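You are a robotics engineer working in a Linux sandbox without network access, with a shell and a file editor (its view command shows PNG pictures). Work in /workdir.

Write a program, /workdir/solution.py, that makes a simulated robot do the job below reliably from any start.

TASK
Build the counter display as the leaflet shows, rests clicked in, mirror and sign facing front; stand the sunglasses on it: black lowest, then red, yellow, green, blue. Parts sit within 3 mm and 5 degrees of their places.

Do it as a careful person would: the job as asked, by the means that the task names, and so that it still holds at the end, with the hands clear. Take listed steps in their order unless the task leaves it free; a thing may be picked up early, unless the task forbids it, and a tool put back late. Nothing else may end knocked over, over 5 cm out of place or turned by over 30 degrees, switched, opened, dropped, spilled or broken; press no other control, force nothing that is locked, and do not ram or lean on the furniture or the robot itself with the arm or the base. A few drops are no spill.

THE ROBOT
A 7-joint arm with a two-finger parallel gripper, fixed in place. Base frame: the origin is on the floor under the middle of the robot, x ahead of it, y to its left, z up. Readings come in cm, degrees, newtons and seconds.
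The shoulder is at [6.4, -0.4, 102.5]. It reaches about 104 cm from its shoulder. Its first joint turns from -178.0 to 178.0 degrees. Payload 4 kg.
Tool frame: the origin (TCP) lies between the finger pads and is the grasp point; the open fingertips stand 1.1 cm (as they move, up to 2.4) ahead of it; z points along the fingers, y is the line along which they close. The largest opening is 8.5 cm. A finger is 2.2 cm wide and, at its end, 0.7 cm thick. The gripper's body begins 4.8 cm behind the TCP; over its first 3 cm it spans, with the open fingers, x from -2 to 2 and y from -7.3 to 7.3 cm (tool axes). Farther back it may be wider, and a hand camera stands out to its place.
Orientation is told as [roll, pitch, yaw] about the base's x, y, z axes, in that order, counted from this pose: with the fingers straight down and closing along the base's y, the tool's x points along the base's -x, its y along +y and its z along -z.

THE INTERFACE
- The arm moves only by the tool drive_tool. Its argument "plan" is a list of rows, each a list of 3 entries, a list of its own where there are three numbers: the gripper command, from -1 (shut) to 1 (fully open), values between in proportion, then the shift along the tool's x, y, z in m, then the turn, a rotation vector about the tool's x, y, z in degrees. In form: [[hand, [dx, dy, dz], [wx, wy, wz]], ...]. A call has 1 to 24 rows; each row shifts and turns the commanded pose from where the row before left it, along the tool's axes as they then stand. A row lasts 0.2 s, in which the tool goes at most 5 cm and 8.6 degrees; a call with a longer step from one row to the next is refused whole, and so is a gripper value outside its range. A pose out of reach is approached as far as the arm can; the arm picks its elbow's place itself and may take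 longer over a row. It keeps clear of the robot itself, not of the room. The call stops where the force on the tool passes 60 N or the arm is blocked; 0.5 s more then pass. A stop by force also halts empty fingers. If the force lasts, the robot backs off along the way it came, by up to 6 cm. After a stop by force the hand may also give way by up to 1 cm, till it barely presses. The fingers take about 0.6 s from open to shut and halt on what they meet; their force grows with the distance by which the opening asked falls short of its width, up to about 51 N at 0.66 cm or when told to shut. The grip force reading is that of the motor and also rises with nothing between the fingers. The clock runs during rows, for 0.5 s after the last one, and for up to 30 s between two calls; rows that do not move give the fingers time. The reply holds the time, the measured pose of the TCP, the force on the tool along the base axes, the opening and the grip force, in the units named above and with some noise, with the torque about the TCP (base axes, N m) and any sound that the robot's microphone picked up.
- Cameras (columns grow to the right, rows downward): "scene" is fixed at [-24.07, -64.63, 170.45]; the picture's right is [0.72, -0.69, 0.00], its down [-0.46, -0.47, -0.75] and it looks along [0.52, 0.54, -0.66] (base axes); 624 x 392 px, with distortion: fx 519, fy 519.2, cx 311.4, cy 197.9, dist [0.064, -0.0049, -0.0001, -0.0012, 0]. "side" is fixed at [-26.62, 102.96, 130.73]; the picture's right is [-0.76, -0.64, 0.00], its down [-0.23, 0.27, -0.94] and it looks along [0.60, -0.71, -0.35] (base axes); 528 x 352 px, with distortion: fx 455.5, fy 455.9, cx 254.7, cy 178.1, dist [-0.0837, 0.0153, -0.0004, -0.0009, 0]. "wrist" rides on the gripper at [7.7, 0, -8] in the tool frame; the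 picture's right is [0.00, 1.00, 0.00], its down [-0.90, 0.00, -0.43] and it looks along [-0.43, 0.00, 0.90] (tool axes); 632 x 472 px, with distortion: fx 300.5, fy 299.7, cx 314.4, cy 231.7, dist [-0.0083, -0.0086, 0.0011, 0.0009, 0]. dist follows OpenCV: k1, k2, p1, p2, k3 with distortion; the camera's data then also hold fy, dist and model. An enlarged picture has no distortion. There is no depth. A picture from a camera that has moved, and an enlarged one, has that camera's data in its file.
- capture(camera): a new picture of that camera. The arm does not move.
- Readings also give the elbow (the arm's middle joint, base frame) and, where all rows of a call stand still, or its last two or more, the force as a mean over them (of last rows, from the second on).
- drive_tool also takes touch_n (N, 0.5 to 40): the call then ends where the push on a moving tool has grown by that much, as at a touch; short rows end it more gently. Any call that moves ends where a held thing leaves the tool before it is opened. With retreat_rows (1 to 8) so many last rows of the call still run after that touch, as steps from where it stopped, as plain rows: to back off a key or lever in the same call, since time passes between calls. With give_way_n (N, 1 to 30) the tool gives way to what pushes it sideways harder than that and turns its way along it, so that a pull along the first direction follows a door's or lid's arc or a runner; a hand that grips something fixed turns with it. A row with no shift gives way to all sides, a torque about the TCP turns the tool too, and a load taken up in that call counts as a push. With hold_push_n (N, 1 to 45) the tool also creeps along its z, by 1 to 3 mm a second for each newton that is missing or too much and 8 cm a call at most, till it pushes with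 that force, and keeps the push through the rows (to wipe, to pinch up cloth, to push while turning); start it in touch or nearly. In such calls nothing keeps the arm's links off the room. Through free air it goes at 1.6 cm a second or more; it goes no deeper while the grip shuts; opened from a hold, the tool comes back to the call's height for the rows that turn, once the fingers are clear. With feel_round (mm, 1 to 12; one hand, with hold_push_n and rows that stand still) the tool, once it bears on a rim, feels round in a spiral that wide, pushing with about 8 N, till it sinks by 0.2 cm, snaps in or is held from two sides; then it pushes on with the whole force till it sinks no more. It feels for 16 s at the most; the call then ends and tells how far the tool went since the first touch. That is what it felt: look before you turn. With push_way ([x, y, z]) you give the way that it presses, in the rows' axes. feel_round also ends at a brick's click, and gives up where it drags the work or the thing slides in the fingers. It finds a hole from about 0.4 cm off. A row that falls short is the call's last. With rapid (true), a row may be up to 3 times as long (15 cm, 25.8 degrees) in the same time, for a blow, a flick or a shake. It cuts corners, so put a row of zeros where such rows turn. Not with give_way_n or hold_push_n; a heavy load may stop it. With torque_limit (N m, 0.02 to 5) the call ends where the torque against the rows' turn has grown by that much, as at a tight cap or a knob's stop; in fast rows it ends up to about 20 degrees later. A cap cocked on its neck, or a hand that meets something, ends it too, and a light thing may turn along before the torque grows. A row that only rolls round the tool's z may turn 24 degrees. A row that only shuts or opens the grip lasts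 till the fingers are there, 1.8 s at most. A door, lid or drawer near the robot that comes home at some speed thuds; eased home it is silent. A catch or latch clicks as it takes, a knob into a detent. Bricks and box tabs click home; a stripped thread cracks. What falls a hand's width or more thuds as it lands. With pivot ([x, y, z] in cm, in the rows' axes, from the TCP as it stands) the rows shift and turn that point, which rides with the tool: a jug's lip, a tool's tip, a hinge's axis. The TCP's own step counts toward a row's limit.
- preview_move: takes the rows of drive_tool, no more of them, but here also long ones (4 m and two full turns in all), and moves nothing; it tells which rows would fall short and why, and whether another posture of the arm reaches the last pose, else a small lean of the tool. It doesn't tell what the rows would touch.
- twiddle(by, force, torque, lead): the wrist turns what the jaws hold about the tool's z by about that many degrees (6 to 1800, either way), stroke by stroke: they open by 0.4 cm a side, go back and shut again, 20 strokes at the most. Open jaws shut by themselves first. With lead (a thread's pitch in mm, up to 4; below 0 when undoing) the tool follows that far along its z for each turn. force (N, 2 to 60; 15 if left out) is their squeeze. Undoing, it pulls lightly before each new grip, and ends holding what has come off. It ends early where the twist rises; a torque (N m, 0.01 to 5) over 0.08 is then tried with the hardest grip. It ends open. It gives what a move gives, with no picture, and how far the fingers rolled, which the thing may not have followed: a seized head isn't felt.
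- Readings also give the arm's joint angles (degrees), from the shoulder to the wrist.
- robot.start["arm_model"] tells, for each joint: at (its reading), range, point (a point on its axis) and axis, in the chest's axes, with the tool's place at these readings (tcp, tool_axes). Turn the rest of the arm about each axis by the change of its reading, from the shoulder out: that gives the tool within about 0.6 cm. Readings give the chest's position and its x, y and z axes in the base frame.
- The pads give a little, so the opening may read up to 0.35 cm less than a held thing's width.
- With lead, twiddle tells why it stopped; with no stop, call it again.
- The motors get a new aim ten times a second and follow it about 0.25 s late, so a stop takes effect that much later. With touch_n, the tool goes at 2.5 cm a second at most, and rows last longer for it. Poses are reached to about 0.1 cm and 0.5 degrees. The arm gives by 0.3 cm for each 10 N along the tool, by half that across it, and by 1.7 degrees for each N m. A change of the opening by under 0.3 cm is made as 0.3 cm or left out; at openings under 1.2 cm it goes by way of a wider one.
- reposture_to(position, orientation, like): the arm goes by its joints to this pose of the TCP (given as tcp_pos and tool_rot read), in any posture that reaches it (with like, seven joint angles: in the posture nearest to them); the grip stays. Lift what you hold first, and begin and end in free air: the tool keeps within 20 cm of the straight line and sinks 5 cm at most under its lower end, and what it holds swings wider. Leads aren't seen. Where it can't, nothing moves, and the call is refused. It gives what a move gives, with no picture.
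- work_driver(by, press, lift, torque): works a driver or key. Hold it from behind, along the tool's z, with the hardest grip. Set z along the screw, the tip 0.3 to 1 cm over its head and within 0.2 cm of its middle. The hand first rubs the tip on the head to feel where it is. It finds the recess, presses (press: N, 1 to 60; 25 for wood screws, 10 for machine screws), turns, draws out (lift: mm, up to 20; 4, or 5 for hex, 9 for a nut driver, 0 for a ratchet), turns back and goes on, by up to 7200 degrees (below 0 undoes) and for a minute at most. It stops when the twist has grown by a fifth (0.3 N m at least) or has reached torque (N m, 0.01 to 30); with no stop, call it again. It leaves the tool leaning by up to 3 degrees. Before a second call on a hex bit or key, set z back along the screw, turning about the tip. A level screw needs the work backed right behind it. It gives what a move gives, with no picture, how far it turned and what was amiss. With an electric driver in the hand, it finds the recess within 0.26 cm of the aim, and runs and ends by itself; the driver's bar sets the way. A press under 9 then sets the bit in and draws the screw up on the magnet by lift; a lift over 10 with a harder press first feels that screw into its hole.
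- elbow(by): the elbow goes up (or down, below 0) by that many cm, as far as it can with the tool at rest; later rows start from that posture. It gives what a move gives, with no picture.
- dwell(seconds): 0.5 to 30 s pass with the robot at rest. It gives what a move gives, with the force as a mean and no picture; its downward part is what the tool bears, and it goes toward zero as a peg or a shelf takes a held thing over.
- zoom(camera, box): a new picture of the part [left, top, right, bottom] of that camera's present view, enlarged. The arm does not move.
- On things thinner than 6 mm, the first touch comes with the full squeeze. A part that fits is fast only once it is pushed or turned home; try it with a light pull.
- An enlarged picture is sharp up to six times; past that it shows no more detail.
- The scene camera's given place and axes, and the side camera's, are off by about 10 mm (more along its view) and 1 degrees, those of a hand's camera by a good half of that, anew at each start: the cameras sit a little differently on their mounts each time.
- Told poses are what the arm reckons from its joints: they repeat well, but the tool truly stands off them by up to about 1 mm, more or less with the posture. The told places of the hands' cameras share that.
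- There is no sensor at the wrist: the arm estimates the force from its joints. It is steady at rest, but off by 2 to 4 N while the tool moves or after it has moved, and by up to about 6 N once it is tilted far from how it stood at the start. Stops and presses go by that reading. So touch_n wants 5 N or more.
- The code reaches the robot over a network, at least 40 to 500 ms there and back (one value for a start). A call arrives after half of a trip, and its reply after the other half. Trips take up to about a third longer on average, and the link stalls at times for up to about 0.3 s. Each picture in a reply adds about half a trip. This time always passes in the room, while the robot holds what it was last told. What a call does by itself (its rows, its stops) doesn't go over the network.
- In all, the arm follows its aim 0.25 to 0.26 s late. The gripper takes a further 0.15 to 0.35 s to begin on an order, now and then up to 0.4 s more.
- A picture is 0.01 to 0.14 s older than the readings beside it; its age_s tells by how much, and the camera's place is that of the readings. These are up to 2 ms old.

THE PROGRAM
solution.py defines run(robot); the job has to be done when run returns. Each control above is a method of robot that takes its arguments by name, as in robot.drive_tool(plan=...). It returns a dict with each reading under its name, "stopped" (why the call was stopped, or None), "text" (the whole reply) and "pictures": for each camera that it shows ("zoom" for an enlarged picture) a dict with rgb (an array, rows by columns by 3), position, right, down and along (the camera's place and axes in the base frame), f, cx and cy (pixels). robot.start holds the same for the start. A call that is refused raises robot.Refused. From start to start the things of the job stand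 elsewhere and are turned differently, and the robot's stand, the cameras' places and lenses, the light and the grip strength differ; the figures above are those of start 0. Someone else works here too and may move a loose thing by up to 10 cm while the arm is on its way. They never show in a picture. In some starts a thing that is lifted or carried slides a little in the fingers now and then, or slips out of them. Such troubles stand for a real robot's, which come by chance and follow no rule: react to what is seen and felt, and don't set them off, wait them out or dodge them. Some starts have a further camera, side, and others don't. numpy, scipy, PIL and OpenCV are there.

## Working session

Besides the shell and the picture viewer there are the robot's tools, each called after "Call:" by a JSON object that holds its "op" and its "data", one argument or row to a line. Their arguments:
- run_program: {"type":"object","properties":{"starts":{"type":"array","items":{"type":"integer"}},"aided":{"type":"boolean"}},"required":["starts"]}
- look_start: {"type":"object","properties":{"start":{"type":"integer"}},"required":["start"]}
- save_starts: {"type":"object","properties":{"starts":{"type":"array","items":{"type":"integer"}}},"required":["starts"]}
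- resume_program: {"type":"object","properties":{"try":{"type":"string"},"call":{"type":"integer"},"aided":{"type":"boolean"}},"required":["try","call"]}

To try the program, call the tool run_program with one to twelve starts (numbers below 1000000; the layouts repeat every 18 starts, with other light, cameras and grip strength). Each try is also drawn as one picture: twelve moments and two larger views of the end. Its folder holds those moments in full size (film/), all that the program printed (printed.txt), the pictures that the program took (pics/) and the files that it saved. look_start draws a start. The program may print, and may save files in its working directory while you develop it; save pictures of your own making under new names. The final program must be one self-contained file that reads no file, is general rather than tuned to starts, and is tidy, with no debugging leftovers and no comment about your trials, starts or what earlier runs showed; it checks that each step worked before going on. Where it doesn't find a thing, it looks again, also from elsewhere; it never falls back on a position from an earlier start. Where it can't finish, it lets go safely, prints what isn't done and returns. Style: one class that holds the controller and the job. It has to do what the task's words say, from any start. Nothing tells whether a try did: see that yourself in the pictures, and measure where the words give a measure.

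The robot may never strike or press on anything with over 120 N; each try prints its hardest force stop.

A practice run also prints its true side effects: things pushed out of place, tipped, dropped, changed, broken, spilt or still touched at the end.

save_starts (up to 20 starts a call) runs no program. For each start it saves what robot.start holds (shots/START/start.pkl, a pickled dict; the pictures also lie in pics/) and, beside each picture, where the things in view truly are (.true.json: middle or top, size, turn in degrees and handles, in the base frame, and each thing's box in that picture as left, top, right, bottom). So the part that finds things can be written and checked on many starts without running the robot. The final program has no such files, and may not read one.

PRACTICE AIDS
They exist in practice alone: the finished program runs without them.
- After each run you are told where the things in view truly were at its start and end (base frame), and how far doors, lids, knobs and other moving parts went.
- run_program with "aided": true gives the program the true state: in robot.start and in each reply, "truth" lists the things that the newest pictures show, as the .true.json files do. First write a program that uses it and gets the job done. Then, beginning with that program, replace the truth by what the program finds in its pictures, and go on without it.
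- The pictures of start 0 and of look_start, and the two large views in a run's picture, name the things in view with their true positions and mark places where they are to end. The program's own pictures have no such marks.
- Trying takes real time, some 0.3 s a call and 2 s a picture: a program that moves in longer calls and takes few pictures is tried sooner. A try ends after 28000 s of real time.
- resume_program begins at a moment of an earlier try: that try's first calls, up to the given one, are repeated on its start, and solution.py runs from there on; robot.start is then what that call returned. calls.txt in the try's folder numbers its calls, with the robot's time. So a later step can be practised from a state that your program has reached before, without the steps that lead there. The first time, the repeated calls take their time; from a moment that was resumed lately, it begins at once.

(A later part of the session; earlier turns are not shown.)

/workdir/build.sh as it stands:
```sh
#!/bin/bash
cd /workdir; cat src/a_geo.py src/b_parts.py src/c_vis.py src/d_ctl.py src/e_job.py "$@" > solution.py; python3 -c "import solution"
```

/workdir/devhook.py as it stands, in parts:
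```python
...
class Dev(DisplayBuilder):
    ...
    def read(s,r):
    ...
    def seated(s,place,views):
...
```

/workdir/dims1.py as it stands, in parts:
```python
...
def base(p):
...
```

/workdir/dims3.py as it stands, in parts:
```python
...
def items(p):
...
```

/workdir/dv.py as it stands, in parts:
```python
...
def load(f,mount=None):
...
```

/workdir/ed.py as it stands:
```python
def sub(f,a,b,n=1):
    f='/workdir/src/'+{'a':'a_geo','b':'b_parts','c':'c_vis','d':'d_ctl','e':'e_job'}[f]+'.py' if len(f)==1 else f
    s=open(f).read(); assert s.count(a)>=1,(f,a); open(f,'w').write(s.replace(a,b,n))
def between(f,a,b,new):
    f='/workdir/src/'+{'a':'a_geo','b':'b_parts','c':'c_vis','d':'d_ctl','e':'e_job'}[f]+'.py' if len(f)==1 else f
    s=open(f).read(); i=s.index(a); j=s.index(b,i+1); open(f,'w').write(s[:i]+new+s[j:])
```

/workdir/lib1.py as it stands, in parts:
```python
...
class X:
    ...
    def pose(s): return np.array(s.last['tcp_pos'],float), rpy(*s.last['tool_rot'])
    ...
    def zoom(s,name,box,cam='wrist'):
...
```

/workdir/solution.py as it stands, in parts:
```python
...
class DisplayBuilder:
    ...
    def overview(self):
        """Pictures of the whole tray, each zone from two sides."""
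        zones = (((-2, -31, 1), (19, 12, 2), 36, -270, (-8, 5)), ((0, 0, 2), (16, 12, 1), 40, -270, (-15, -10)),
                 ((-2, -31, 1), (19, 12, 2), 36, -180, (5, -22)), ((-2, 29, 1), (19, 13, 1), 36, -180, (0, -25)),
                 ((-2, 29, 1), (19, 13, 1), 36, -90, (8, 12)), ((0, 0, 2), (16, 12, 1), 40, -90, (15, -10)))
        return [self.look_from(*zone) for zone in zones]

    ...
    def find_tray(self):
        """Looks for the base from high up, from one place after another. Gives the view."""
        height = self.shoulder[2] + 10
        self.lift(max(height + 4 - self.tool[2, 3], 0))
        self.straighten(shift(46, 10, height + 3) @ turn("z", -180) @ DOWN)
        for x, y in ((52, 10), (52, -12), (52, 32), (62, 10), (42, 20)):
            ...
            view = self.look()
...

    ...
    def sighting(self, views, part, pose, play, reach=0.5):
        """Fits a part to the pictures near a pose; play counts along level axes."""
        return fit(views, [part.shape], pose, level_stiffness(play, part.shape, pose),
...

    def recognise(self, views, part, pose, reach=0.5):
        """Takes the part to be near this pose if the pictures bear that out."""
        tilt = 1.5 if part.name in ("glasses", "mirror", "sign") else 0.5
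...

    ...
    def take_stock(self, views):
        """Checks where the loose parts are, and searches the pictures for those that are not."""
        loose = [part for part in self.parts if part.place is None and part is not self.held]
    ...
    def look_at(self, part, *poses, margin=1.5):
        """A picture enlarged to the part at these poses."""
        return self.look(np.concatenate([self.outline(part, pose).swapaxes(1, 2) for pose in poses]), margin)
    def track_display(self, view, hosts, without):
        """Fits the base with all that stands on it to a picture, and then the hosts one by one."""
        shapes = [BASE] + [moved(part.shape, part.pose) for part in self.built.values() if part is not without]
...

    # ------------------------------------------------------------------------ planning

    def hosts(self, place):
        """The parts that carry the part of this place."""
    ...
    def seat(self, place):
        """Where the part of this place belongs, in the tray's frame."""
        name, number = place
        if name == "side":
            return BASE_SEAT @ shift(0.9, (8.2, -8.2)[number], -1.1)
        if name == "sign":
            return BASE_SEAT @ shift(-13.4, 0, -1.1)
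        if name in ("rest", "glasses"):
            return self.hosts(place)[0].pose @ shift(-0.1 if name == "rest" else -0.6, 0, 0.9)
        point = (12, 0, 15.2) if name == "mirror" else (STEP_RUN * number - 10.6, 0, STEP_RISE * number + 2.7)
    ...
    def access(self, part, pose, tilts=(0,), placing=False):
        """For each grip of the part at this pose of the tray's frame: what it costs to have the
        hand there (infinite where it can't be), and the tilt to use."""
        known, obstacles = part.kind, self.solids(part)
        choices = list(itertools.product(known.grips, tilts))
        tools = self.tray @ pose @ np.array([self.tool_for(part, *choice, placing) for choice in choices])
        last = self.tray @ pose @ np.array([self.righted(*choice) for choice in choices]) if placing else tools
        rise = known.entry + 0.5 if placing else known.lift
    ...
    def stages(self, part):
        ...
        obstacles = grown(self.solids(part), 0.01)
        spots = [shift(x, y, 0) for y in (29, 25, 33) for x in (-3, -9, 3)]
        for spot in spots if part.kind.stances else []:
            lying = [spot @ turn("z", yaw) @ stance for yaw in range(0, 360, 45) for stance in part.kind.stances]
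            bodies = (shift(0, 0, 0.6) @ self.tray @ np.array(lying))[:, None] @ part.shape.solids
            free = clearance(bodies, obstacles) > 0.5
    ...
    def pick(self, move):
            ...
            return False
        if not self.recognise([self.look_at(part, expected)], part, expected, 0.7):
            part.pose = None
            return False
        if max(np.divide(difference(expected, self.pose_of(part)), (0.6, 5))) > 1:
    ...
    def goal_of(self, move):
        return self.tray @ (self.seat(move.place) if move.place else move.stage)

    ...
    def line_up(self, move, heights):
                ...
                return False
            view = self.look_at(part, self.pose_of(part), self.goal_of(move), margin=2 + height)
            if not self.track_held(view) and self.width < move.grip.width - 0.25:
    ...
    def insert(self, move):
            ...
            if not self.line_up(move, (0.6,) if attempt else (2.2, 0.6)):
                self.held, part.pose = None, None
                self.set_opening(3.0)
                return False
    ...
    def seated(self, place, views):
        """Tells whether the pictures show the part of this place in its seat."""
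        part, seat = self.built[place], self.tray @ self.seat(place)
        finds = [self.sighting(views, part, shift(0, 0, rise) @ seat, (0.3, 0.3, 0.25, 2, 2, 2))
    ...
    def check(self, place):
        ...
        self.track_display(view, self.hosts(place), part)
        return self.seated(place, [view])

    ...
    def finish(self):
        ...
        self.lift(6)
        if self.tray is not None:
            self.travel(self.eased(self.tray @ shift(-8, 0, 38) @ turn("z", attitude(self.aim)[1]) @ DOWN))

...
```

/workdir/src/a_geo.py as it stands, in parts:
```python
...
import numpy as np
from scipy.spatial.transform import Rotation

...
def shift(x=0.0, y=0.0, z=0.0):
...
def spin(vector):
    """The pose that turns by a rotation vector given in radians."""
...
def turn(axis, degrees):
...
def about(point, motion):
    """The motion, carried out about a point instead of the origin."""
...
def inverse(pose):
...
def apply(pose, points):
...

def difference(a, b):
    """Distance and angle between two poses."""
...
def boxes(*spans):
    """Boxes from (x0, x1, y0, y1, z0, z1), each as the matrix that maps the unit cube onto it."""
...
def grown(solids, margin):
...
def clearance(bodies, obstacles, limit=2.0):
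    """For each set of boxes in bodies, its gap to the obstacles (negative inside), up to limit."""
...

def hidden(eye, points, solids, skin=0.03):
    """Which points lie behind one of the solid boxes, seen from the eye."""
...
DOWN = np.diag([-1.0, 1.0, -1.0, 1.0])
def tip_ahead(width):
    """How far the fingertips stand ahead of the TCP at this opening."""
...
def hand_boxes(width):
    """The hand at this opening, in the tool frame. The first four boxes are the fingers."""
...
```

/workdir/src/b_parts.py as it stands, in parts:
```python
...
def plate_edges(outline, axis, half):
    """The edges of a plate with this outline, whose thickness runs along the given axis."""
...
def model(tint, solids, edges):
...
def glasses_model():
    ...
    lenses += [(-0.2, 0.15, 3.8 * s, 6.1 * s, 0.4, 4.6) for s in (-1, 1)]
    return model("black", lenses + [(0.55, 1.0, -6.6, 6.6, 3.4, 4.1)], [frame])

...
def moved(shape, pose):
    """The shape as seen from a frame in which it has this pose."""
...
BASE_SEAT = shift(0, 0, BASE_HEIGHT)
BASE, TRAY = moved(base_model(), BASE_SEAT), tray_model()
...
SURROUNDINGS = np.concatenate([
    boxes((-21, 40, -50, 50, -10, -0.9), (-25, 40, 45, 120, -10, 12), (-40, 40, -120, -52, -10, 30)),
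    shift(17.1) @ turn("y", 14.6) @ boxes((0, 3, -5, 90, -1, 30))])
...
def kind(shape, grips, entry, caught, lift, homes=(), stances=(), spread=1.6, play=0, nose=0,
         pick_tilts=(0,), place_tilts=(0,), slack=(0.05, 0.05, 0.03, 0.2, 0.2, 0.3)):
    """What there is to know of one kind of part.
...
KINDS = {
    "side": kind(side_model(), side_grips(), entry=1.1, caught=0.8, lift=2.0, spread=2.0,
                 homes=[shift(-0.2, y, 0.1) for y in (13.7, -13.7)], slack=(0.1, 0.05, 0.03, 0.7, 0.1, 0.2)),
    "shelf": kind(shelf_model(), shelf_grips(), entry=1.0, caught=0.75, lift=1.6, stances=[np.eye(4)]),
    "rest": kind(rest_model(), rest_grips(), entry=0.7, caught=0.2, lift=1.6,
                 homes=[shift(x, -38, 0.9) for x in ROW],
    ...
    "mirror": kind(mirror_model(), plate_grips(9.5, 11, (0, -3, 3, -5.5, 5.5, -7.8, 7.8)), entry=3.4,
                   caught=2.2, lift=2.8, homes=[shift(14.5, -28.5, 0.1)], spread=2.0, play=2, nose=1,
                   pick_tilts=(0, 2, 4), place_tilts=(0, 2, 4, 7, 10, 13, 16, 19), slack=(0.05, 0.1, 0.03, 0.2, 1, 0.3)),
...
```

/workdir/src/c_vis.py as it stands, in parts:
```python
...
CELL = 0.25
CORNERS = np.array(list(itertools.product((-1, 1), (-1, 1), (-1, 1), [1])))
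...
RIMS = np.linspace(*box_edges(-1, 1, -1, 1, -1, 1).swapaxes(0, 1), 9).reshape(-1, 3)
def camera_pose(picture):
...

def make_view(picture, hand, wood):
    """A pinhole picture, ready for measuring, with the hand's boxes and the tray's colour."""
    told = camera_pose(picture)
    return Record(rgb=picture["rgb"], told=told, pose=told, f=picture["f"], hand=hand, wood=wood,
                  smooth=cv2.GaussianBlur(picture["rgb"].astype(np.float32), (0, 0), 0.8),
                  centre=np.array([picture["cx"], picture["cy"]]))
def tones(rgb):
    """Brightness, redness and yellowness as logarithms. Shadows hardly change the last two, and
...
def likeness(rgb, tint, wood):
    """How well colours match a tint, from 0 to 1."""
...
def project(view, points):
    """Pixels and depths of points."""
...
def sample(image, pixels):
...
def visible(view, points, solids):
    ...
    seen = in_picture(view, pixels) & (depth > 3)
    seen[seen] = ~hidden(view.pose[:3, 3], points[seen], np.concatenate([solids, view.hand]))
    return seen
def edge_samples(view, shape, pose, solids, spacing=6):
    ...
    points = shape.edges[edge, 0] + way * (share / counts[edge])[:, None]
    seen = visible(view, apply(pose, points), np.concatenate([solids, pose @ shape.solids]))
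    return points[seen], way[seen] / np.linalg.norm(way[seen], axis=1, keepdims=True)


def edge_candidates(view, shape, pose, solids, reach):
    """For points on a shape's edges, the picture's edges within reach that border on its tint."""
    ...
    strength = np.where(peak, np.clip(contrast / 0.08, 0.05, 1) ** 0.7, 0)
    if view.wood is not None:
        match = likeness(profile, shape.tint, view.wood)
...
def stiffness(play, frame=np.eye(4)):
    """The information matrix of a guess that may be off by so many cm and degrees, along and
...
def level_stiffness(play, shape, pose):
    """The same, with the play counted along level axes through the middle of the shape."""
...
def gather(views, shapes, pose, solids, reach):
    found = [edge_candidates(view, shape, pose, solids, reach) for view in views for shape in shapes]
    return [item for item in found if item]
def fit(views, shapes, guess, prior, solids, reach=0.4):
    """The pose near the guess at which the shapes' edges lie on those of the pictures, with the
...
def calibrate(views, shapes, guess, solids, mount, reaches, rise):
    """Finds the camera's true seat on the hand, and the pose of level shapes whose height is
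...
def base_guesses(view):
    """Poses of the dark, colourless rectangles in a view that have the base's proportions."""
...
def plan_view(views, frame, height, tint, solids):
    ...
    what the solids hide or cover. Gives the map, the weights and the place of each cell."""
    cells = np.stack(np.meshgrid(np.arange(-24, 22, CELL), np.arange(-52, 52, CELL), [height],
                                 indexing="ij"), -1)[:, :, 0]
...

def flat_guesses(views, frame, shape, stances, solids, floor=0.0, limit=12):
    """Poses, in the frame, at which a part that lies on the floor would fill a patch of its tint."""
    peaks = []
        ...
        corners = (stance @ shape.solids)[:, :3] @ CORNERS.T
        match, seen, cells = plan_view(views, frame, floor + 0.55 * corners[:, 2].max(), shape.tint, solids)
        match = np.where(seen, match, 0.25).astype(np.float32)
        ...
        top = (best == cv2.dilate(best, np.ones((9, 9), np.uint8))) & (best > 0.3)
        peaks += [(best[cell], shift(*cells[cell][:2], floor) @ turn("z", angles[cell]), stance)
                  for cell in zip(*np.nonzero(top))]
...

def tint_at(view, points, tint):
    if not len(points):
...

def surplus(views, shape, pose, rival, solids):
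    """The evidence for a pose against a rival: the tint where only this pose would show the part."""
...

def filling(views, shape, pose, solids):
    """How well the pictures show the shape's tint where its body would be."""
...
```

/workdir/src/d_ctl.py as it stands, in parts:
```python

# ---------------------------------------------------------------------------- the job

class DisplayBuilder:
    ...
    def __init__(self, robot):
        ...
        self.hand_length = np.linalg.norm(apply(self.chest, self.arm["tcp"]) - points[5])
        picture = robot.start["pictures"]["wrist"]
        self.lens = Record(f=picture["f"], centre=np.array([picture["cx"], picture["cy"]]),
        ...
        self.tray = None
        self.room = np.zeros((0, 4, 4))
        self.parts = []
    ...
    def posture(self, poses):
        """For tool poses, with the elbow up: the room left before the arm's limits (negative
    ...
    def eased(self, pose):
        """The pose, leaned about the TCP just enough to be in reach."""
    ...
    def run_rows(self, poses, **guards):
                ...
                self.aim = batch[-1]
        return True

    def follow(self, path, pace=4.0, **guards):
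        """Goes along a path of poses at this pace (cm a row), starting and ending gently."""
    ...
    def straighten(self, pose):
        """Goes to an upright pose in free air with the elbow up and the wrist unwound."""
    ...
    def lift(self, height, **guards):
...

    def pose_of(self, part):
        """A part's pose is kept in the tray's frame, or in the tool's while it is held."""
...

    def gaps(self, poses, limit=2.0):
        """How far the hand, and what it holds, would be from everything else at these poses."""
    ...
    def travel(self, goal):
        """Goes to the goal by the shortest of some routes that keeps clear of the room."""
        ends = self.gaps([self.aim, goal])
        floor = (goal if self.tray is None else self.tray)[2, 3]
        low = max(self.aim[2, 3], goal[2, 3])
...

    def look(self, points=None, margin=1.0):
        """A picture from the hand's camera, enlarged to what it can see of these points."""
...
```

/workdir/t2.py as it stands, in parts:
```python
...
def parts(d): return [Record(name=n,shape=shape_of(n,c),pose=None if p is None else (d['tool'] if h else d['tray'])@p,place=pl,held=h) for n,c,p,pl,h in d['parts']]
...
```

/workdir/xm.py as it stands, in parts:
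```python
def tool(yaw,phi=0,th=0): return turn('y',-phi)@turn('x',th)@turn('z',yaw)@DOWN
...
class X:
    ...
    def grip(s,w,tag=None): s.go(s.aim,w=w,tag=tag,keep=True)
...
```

```bash
cd /workdir && python3 - <<'E'
exec(open('dv.py').read())
ims=[]
def rect(v,pose,plane,ext,s=46):
    (a0,a1),(b0,b1)=ext
    A,B=np.meshgrid(np.arange(a0,a1,1/s),np.arange(b1,b0,-1/s))
    P=plane(A,B); px=project(v,apply(pose,P))[0]
    im=sample(v.rgb,px)[:,:,::-1].copy()
    for g in np.arange(np.ceil(b0*2)/2,b1,.5): cv2.line(im,(0,int((b1-g)*s)),(12 if g%1 else 30,int((b1-g)*s)),(255,0,255),1)
    for g in np.arange(np.ceil(a0),a1,1): cv2.line(im,(int((g-a0)*s),0),(int((g-a0)*s),8 if g else 25),(255,0,255),1)
    cv2.line(im,(0,int(b1*s)),(im.shape[1],int(b1*s)),(255,255,0),1)
    return im
for r,n,c in(('017_start12',72,'red'),('017_start12',69,'red'),('017_start3',41,'green'),('017_start3',41,'red')):
    v=load('runs/%s/v%03d.pkl'%(r,n)); p=[v.d['tray']@p for nm,cc,p,pl,h in v.d['parts'] if cc==c][0]
    ims.append(rect(v,p,lambda A,B:np.stack([B,-A,A*0+4.1],-1),((-7.5,7.5),(-1.2,1.8)),80))
cv2.imwrite('v/a.png',np.vstack(ims))
E
```

```text
(no output)
```

View /workdir/v/a.png

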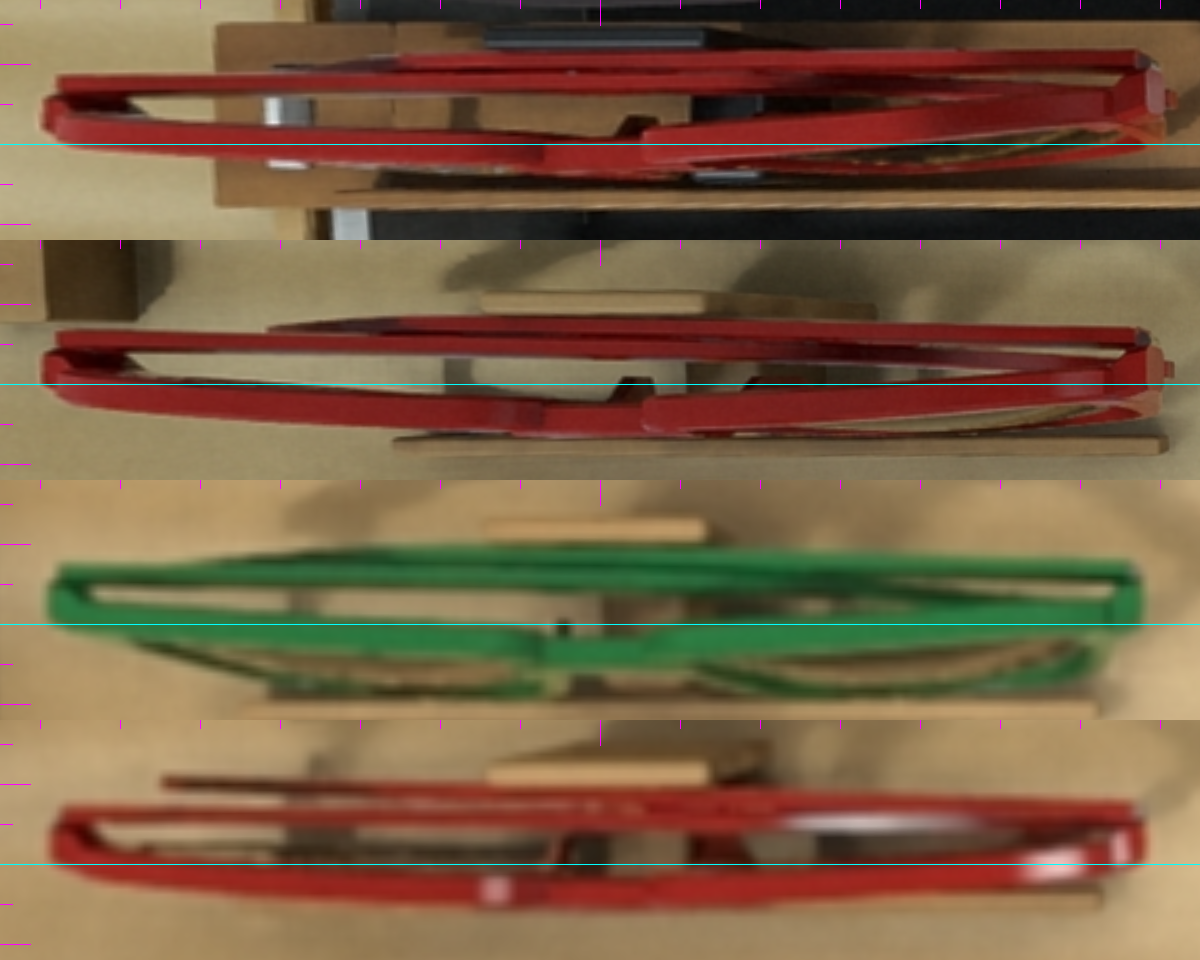

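```bash
cd /workdir && python3 - <<'E'
exec(open('dv.py').read())
import glob
c=[]
for f in glob.glob('runs/01[67]*/v*.pkl'):
    d=pickle.load(open(f,'rb'))
    if d['tray'] is None: continue
    for i,(n,cc,p,pl,h) in enumerate(d['parts']):
        if n=='side' and p is not None:
            P=(d['tool'] if h else d['tray'])@p; T=d['told']@d['mount']; pt=apply(P,(12,0,18)); l=apply(inverse(T),pt); px=l[:2]/l[2]*d['f']+d['centre']
            r=pt-T[:3,3]; s=abs(r@P[:3,1])/np.linalg.norm(r)
            if l[2]>3 and 20<px[0]<610 and 20<px[1]<450: c.append((s*d['f']/l[2],f,i,P,np.sign(-r@P[:3,1])))
c.sort(key=lambda a:-a[0]); ims=[]
for s,f,i,P,sg in c[:12:3]:
    v=load(f); A,B=np.meshgrid(np.arange(10.5,13.5,.01),np.arange(19.2,15.5,-.01)); im=sample(v.rgb,project(v,apply(P,np.stack([A,A*0+.3*sg,B],-1)))[0])[:,:,::-1]; ims.append(im); print(round(s),f)
cv2.imwrite('v/a.png',np.hstack(ims))
E
```

```text
16 runs/017_start3/v030.pkl
16 runs/017_start12/v033.pkl
8 runs/017_start0/v063.pkl
8 runs/017_start0/v062.pkl
```

View /workdir/v/a.png

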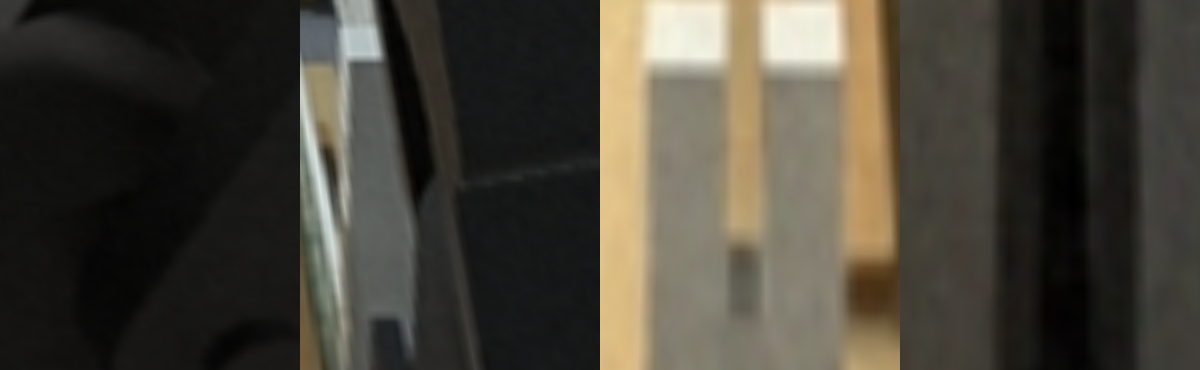

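```bash
cd /workdir && cp -r src src_017 && python3 - <<'E'
from ed import *
# geometry
between('a','def hidden(eye','# ------','''def first_hit(starts, ends, solids, skin=0.03):
    """For straight lines, the share of each that lies before the first of the solid boxes."""
    half = np.linalg.norm(solids[:, :3, :3], axis=1)
    axes = solids[:, :3, :3] / half[:, None]
    origin = (np.atleast_2d(starts) - solids[:, None, :3, 3]) @ axes
    ray = (ends - starts) @ axes
    ray[np.abs(ray) < 1e-9] = 1e-9
    half = np.maximum(half - skin, 1e-3)[:, None]
    first, second = (-half - origin) / ray, (half - origin) / ray
    enter, leave = np.minimum(first, second).max(2), np.maximum(first, second).min(2)
    return np.where((enter < leave) & (leave > 0), enter, np.inf).min(0, initial=np.inf)


def hidden(eye, points, solids, skin=0.03):
    return first_hit(eye, points, solids, skin) < 1


def beam(start, end, radius):
    """A box that joins two points."""
    way = end - start
    frame = shift(*start)
    frame[:3, :3] = Rotation.align_vectors([way], [(0, 0, 1)])[0].as_matrix()
    return frame @ boxes((-radius, radius, -radius, radius, -radius, np.linalg.norm(way) + radius))


''')
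sub('a','from scipy.spatial','from scipy.optimize import linprog\nfrom scipy.spatial')
# parts
sub('b','''    return model("black", lenses + [(0.55, 1.0, -6.6, 6.6, 3.4, 4.1)], [frame])''',
'''    temples = [plate_edges([(x, y), (x + 0.22, y), (tip + 0.22, -0.37 * y), (tip, -0.37 * y), (x, y)], 2, 0.32)
               + (0, 0, 3.88) for x, y, tip in ((0.5, 6.7, 0.42), (0.58, -6.7, 0.76))]
    return model("black", lenses + [(0.52, 0.9, -6.6, 6.6, 3.58, 4.18)], [frame] + temples)''')
sub('b','caught=2.2,','caught=0.6,')
# vision
sub('c','''def make_view(picture, hand, wood):
    """A pinhole picture, ready for measuring, with the hand's boxes and the tray's colour."""
    told = camera_pose(picture)
    return Record(rgb=picture["rgb"], told=told, pose=told, f=picture["f"], hand=hand, wood=wood,
''','''def make_view(picture, camera, robot):
    """A pinhole picture, ready for measuring, with the boxes of the robot that may be in it."""
    told = camera_pose(picture)
    return Record(rgb=picture["rgb"], told=told, pose=told @ camera.mount, f=picture["f"],
                  robot=robot, camera=camera,
''')
s=open('src/c_vis.py').read().replace('view.hand','view.robot').replace('view.wood','view.camera.wood'); open('src/c_vis.py','w').write(s)
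sub('c','np.concatenate([solids, pose @ shape.solids]))\n    return points[seen]','solids)\n    return points[seen]')
sub('c','''    found = [edge_candidates(view, shape, pose''','''    solids = np.concatenate([solids] + [pose @ shape.solids for shape in shapes])
    found = [edge_candidates(view, shape, pose''')
between('c','def surplus(','def filling','''def laid_down(shape, pose, solids, ceiling):
    """The pose in which a shape comes to lie on those of the solids that stay under the ceiling."""
    points = np.concatenate([apply(pose @ box, RIMS) for box in grown(shape.solids, -0.1)])
    middle = points.mean(0)
    starts = np.c_[points[:, :2], np.full(len(points), ceiling)]
    depths = 10 * first_hit(starts, starts - (0, 0, 10), solids, 0)
    borne = (depths > 0) & (depths < 10)
    result = linprog([1, 0, 0], -np.c_[np.ones(len(points)), (points - middle)[:, :2]][borne],
                     (points[:, 2] - 0.1 - ceiling + depths)[borne], bounds=[(-3, 3), (-0.6, 0.6), (-0.6, 0.6)])
    rise, along_x, along_y = result.x if result.success else (0, 0, 0)
    return shift(0, 0, rise) @ about(middle, spin(np.arctan([along_y, -along_x, 0]))) @ pose


''')
sub('c','''    """Poses, in the frame, at which a part that lies on the floor would fill a patch of its tint."""''','''    """Poses at which a part that lies on the frame's floor would fill a patch of its tint."""''')
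sub('c','solids, floor=0.0, limit=12):','solids, limit):')
sub('c','floor + 0.55 * corners','0.55 * corners')
sub('c','shift(*cells[cell][:2], floor) @','frame @ shift(*cells[cell][:2], 0) @')
sub('c','np.arange(-24, 22, CELL)','np.arange(-26, 22, CELL)')
# controller
between('d','        picture = robot.start["pictures"]["wrist"]','        self.room = np.zeros','''        self.cameras = {name: Record(name=name, told=camera_pose(picture), mount=np.eye(4), wood=None,
                                     f=picture["f"], centre=np.array([picture["cx"], picture["cy"]]),
                                     size=np.array(picture["rgb"].shape[1::-1]))
                        for name, picture in robot.start["pictures"].items()}
        self.wrist = self.cameras.pop("wrist")
        self.wrist_seat = inverse(self.tool) @ self.wrist.told
        self.tray, self.base = Record(shape=TRAY, pose=None), Record(shape=BASE, pose=None)
''')
between('d','    def pose_of(','    def gaps(','''    def pose_of(self, thing):
        """A thing's pose is kept in the tool's frame while it is held."""
        return self.tool @ thing.pose if thing is self.held else thing.pose

    def put(self, thing, pose):
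        thing.pose = inverse(self.tool) @ pose if thing is self.held else pose

    def things(self, *without):
        """All things whose place is known, but for some."""
        return [thing for thing in [self.tray, self.base] + self.parts
                if thing.pose is not None and all(thing is not other for other in without)]

    def solids(self, *without):
        return np.concatenate([self.room] + [self.pose_of(thing) @ thing.shape.solids
                                             for thing in self.things(*without)])

''')
sub('d','floor = (goal if self.tray is None else self.tray)[2, 3]','floor = (goal if self.tray.pose is None else self.tray.pose)[2, 3]')
s=open('src/d_ctl.py').read(); s=s[:s.index('    def look(self')]+'''    def look(self, points=None, margin=1.0, camera=None):
        """A picture, from the hand's camera if no other is named, enlarged to these points."""
        camera = camera or self.wrist
        body = self.tool @ grown(hand_boxes(self.width), 0.15)
        if camera is self.wrist:
            place, body = self.tool @ self.wrist_seat, body[:13]
        else:
            joints = [self.shoulder - (0, 0, 30), self.shoulder, self.elbow,
                      apply(self.tool, (0, 0, -self.hand_length))]
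            place = camera.told
            body = np.concatenate([body] + [beam(*ends, 5.5) for ends in zip(joints, joints[1:])])
        size = camera.size
        low, extent = np.zeros(2), size.astype(float)
        if points is not None:
            pixels, depth = project(Record(pose=place @ camera.mount, **vars(camera)), np.reshape(points, (-1, 3)))
            border = (margin * camera.f / depth)[:, None]
            first = np.clip((pixels - border).min(0), 0, size)
            last = np.clip((pixels + border).max(0), 0, size)
            extent = size * np.clip(((last - first) / size).max(), 0.18, 1)
            low = np.clip((first + last - extent) / 2, 0, size - extent)
        box = np.r_[low, low + extent].round().astype(int).tolist()
        return make_view(self.robot.zoom(camera=camera.name, box=box)["pictures"]["zoom"], camera, body)

'''; open('src/d_ctl.py','w').write(s)
E
cat > src/e_job.py <<'E'
    def look_from(self, target, extent, distance, heading, lean=(0, 0)):
        """Takes the camera to a free place at this distance from a point, with about this lean of
        the tool, and pictures a box of this half size round the point."""
        sight = np.radians(7)
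        spot = self.wrist_seat[:3, 3] + distance * np.array([-np.sin(sight), 0, np.cos(sight)])
        changes = sorted(itertools.product(range(-40, 41, 5), repeat=2), key=np.linalg.norm)
        poses = np.array([turn("x", lean[0] + a) @ turn("y", lean[1] + b) @ turn("z", heading) @ DOWN
                          for a, b in changes])
        poses[:, :3, 3] = target - poses[:, :3, :3] @ spot
        merit = np.minimum(self.posture(poses)[0], 1) + self.gaps(poses, 3)
        self.travel(poses[np.argmax(merit.round(1))])
        return self.look(target + CORNERS[:, :3] * extent)

    def overview(self):
        """Pictures of the whole tray, each zone from two sides."""
        zones = (((-2, -31, 1), (19, 12, 2), 36, -270, (-8, 5)), ((0, 0, 2), (16, 12, 1), 40, -270, (-15, -10)),
                 ((-2, -31, 1), (19, 12, 2), 36, -180, (5, -22)), ((-2, 29, 1), (19, 13, 1), 36, -180, (0, -25)),
                 ((-3, 29, 1), (20, 13, 1), 36, -90, (8, 12)), ((0, 0, 2), (16, 12, 1), 40, -90, (15, -10)))
        return [self.look_from(apply(self.tray.pose, target), *rest) for target, *rest in zones]

    def outline(self, thing, pose):
        return (pose @ thing.shape.solids @ CORNERS.T)[:, :3].swapaxes(1, 2).reshape(-1, 3)

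    def look_at(self, part, *poses, margin=1.5, camera=None):
        """A picture enlarged to the part at these poses."""
        return self.look(np.concatenate([self.outline(part, pose) for pose in poses]), margin, camera)

    def steadied(self, view, play, reach, *without):
        """Corrects a fixed camera's pose by the things whose places are known. Gives the fit."""
        shapes = [moved(thing.shape, thing.pose) for thing in self.things(self.held, *without)]
        cover = np.concatenate([self.room] + [self.pose_of(thing) @ thing.shape.solids for thing in without])
        found = fit([view], shapes, np.eye(4), stiffness(play, view.pose), cover, reach)
        view.pose = inverse(found.pose) @ view.pose
        return found

    def far_views(self, part, *poses):
        """Pictures of a part from those fixed cameras that can make out its surroundings."""
        views = [self.look_at(part, *poses, margin=5, camera=camera) for camera in self.cameras.values()]
        fits = [self.steadied(view, (0.15, 0.15, 0.1, 0.01, 0.01, 0.05), 0.4, part) for view in views]
        return [view for view, found in zip(views, fits) if found.support > 0.3 and found.count > 100]

    # ------------------------------------------------------------------------ the survey

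    def set_kit(self, base, tray):
        """Takes over the poses of the base and the tray, with the parts in their holders."""
        self.base.pose, self.tray.pose = levelled(base), levelled(tray)
        self.room = self.tray.pose @ SURROUNDINGS
        for name, known in KINDS.items():
            for part, home in zip([part for part in self.parts if part.name == name], known.homes):
                part.pose = self.tray.pose @ home

    def find_base(self):
        """Looks for the base from high up, from one place after another. Gives the view."""
        height = self.shoulder[2] + 10
        self.lift(max(height + 4 - self.tool[2, 3], 0))
        self.straighten(shift(46, 10, height + 3) @ turn("z", -180) @ DOWN)
        for x, y in ((52, 10), (52, -12), (52, 32), (62, 10), (42, 20)):
            self.travel(self.eased(shift(x, y, height) @ turn("z", -180) @ turn("y", 20) @ DOWN))
            view = self.look()
            prior = stiffness([3, 3, 3, 0.3, 0.3, 5])
            fits = [fit([view], [BASE], guess @ inverse(BASE_SEAT), prior, self.room, 1.5)
                    for guess in base_guesses(view)]
            best = max(fits, key=lambda found: found.support, default=None)
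            if best and best.support > 0.5:
                self.set_kit(best.pose, best.pose)
                return view
        return None

    def learn_colour(self, views):
        """Notes how the tray's wood looks to the camera of these views."""
        grid = apply(self.tray.pose, list(itertools.product(range(-16, 16), range(-39, 40), [0])))
        colours = np.concatenate([colours_at(view, grid[visible(view, grid, self.solids())]) for view in views])
        views[0].camera.wood = np.median(tones(colours), axis=0) if len(colours) > 100 else None

    def align(self, views, things, reaches, rise):
        """Finds the true seat of the hand's camera together with the pose of the kit."""
        frame = self.base.pose
        shapes = [moved(thing.shape, inverse(frame) @ thing.pose) for thing in things]
        pose, self.wrist.mount, support = calibrate(views, shapes, frame, self.solids(*things),
                                                    self.wrist.mount, reaches, rise)
        self.set_kit(pose, pose @ inverse(frame) @ self.tray.pose)
        return support

    def feel_base(self):
        """Takes the kit's height from a light touch of the shut fingertips on the base."""
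        self.opening = 0.0
        spot = self.base.pose @ BASE_SEAT @ shift(-4, 0, tip_ahead(0)) @ turn("z", -90) @ DOWN
        self.travel(shift(0, 0, 2.5) @ spot)
        for _ in range(4):
            height = self.tool[2, 3]
            self.follow([shift(0, 0, -2.5) @ spot], pace=0.4, touch_n=7)
            if height - self.tool[2, 3] < 0.15:
                break
        rise = shift(0, 0, self.tool[2, 3] - spot[2, 3])
        self.set_kit(rise @ self.base.pose, rise @ self.tray.pose)
        self.lift(4)

    def set_up_camera(self, camera):
        """Finds a fixed camera's true pose. Tells whether the camera can be used."""
        view = self.look(self.outline(self.tray, self.tray.pose), 4, camera)
        self.learn_colour([view])
        if camera.wood is None:
            return False
        pans = [spin(np.radians([tilt, pan, 0])) for tilt, pan in itertools.product(np.arange(-3.5, 3.6, 0.35), repeat=2)]
        view.pose = view.told @ pans[np.argmax(agreement(view, pans, self.things(), self.solids))]
        for reach in (1.5, 0.7):
            found = self.steadied(view, (1, 1, 1.5, 0.5, 0.5, 1), reach)
            self.learn_colour([view])
        camera.mount = inverse(view.told) @ view.pose
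        return found.support > 0.3 and camera.wood is not None

    def survey(self):
        """Finds the kit, learns its colour and the cameras' true poses, and finds the parts."""
        first = self.find_base()
        if first is None:
            return False
        views = self.overview() + [first]
        self.learn_colour(views)
        self.align(views, [self.base], (1.6, 1.0, 0.6, 0.3), 3)
        self.feel_base()
        self.align(views, [self.base], (0.6, 0.3), 0.003)
        tray = fit(views, [TRAY], self.tray.pose, stiffness((1, 1, 0.01, 0.01, 0.01, 2)), self.solids(self.tray), 1.0)
        self.set_kit(self.base.pose, tray.pose)
        support = self.align(views, [self.base, self.tray], (0.3, 0.15, 0.1), 0.003)
        self.take_stock(views[:-1])
        self.lift(18)
        self.cameras = {name: camera for name, camera in self.cameras.items() if self.set_up_camera(camera)}
        return support > 0.4

    # ------------------------------------------------------------------------ keeping track

    def sighting(self, views, part, pose, play, reach=0.5):
        """Fits a part to the pictures near a pose; play counts along level axes."""
        return fit(views, [part.shape], pose, level_stiffness(play, part.shape, pose),
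                   self.solids(part), reach)

    def recognise(self, views, part, pose, reach=0.5):
        """Takes the part to be near this pose if the pictures bear that out."""
        tilt = 1.5 if part.name in ("glasses", "mirror", "sign") else 0.5
        guesses = [pose, pose @ turn("z", 180)] if part.name == "shelf" else [pose]
        found = max((self.sighting(views, part, guess, (0.4, 0.4, 0.08, 0.5, tilt, 3), reach)
                     for guess in guesses), key=lambda found: found.support)
        good = found.support > 0.36 and found.count >= 20
        if good:
            part.pose = found.pose
        return good

    def free_homes(self, part):
        others = [other.pose for other in self.parts
                  if other.name == part.name and other.pose is not None and other is not self.held]
        homes = [self.tray.pose @ home for home in part.kind.homes]
        return [home for home in homes if all(difference(home, pose)[0] > 1 for pose in others)]

    def lose(self, part):
        """Notes that it is no longer known where a part is."""
        self.built.pop(part.place, None)
        part.pose = part.place = None
        part.failed = []
        if part is self.held:
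            self.held = None

    def take_stock(self, views):
        """Checks where the loose parts are, and searches the pictures for those that are not."""
        loose = [part for part in self.parts if part.place is None and part is not self.held]
        for part in [part for part in loose
                     if part.pose is not None and not self.recognise(views, part, part.pose)]:
            self.lose(part)
        for part in loose:
            if part.pose is None:
                any(self.recognise(views, part, home) for home in self.free_homes(part))
        for name in KINDS:
            missing = [part for part in loose if part.name == name and part.pose is None]
            if missing:
                self.search(views, missing)

    def search(self, views, missing):
        """Looks for parts of one kind that lie somewhere on or by the tray."""
        part, solids = missing[0], self.solids()
        standing = self.solids(self.tray)[len(self.room):]
        finds = []
        for pair in flat_guesses(views, self.tray.pose, part.shape, part.kind.stances, standing, len(missing) + 7):
            fits = []
            for flat in pair:
                fits.append(self.sighting(views, part, flat, (0.6, 0.6, 0.08, 0.3, 0.3, 8), 0.6))
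                leaning = laid_down(part.shape, flat, solids, self.tray.pose[2, 3] + 3)
                if max(np.divide(difference(flat, leaning), (0.3, 2))) > 1:
                    fits.append(self.sighting(views, part, leaning, (0.8, 0.8, 0.4, 6, 6, 8), 0.9))
            found = max(fits, key=lambda found: found.support)
            found.filling = filling(views, part.shape, found.pose, standing)
            if found.support > 0.4 and found.filling > 0.7:
                finds.append(found)
        taken = np.zeros((0, 4, 4))
        for found in sorted(finds, key=lambda found: -found.support - found.filling):
            body = found.pose @ part.shape.solids
            if missing and clearance(body[None], taken)[0] > -0.4:
                missing.pop().pose = found.pose
                taken = np.concatenate([taken, body])

    def track_display(self, view, hosts, without):
        """Fits the base with all that stands on it to a picture, and then the hosts one by one."""
        members = [self.base] + [part for part in self.built.values() if part is not without]
        frame = self.base.pose
        shapes = [moved(member.shape, inverse(frame) @ member.pose) for member in members]
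        for play, reach in ((0.25, 0.5), (1.5, 2.0)):
            found = fit([view], shapes, frame, stiffness((play, play, 0.06, 0.03, 0.03, 1.5 * play)),
                        self.solids(*members), reach)
            if found.support > 0.4 and found.count > 30:
                break
        else:
            return False
        for member in members:
            member.pose = levelled(found.pose) @ inverse(frame) @ member.pose
        for host in hosts:
            found = fit([view], [host.shape], host.pose, stiffness(host.kind.slack), self.solids(host), 0.3)
            if found.support > 0.4:
                host.pose = found.pose
        return True

    def track_held(self, views):
        """Fits the held part to the pictures: it may have slid along the pads or turned between them."""
        part = self.held
        give = 3 if part.name == "glasses" else 1
        firm, slid = (fit(views, [part.shape], self.pose_of(part), stiffness(
            (slide, 0.06 * give, slide / 2, 0.7 * give, twisting, 0.7 * give), inverse(part.pose)),
            self.solids(part), reach) for slide, twisting, reach in ((0.07, 1, 0.3), (0.6, 5, 1.0)))
        found = slid if slid.support > firm.support + 0.04 else firm
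        if found.support > 0.3:
            self.put(part, found.pose)
        return found.support > 0.3

E
python3 - <<'E'
from ed import *
s=open('/workdir/src_017/e_job.py').read()
s=s[s.index('    # ------------------------------------------------------------------------ planning'):]
open('/workdir/src/e_job.py','a').write(s)
sub('e','''"""Where the part of this place belongs, in the tray's frame."""''','''"""Where the part of this place belongs."""''')
sub('e','return BASE_SEAT @ shift(0.9,','return self.base.pose @ BASE_SEAT @ shift(0.9,')
sub('e','return BASE_SEAT @ shift(-13.4','return self.base.pose @ BASE_SEAT @ shift(-13.4')
sub('e','else -0.6, 0, 0.9)','else -0.55, 0, 0.9)')
sub('e',"at this pose of the tray's frame: what it costs to have the\n        hand there","at this pose: what it costs to have the hand there\n       ")
sub('e','tools = self.tray @ pose @','tools = pose @'); sub('e','last = self.tray @ pose @','last = pose @')
sub('e','spots = [shift(x, y, 0)','spots = [self.tray.pose @ shift(x, y, 0)')
sub('e','shift(0, 0, 0.6) @ self.tray @ np','shift(0, 0, 0.6) @ np')
sub('e','return self.tray @ (self.seat(move.place) if move.place else move.stage)','return self.seat(move.place) if move.place else move.stage')
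sub('e','''        if not self.recognise([self.look_at(part, expected)], part, expected, 0.7):
            part.pose = None
''','''        if not self.recognise([self.look_at(part, expected)], part, expected, 0.7):
            self.lose(part)
''')
between('e','            view = self.look_at(part, self.pose_of(part), self.goal_of(move), margin=2','        return True','''            views = [self.look_at(part, self.pose_of(part), self.goal_of(move), margin=2 + height)]
            if move.place:
                self.track_display(views[0], self.hosts(move.place), part)
            views += self.far_views(part, self.pose_of(part), self.goal_of(move))
            if not self.track_held(views) and self.width < move.grip.width - 0.25:
                return False
''')
sub('e','''                self.held, part.pose = None, None
''','''                self.lose(part)
''')
sub('e','part, seat = self.built[place], self.tray @ self.seat(place)','part, seat = self.built[place], self.seat(place)')
sub('e','return self.seated(place, [view])','return self.seated(place, [view] + self.far_views(part, part.pose))')
sub('e','''        if self.tray is not None:
            self.travel(self.eased(self.tray @''','''        if self.tray.pose is not None:
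            self.travel(self.eased(self.tray.pose @''')
sub('a','def difference(a, b):','''def levelled(pose):
    return shift(*pose[:3, 3]) @ turn("z", np.degrees(np.arctan2(pose[1, 0], pose[0, 0])))


def difference(a, b):''')
between('c','def tint_at(','def laid_down','''def colours_at(view, points):
    return sample(view.smooth, project(view, points)[0][None])[0] if len(points) else np.zeros((0, 3))


def tint_at(view, points, tint):
    return likeness(colours_at(view, points), tint, view.camera.wood)


def agreement(view, pans, things, solids_without):
    """For each small turn of the camera, how well the things show their tints where they should."""
    scores = np.zeros(len(pans))
    for thing in things:
        points = np.concatenate([apply(thing.pose @ box, RIMS) for box in grown(thing.shape.solids, -0.3)])
        points = points[visible(view, points, solids_without(thing))]
        if len(points) > 20:
            local = apply(inverse(view.pose), points)
            turned = apply(view.pose, (local @ np.array(pans)[:, :3, :3]).reshape(-1, 3))
            pixels = project(view, turned)[0].reshape(len(pans), -1, 2)
            scores += likeness(sample(view.smooth, pixels), thing.shape.tint, view.camera.wood).mean(1)
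    return scores


''')
E
./build.sh && echo built
```

```text
built
```

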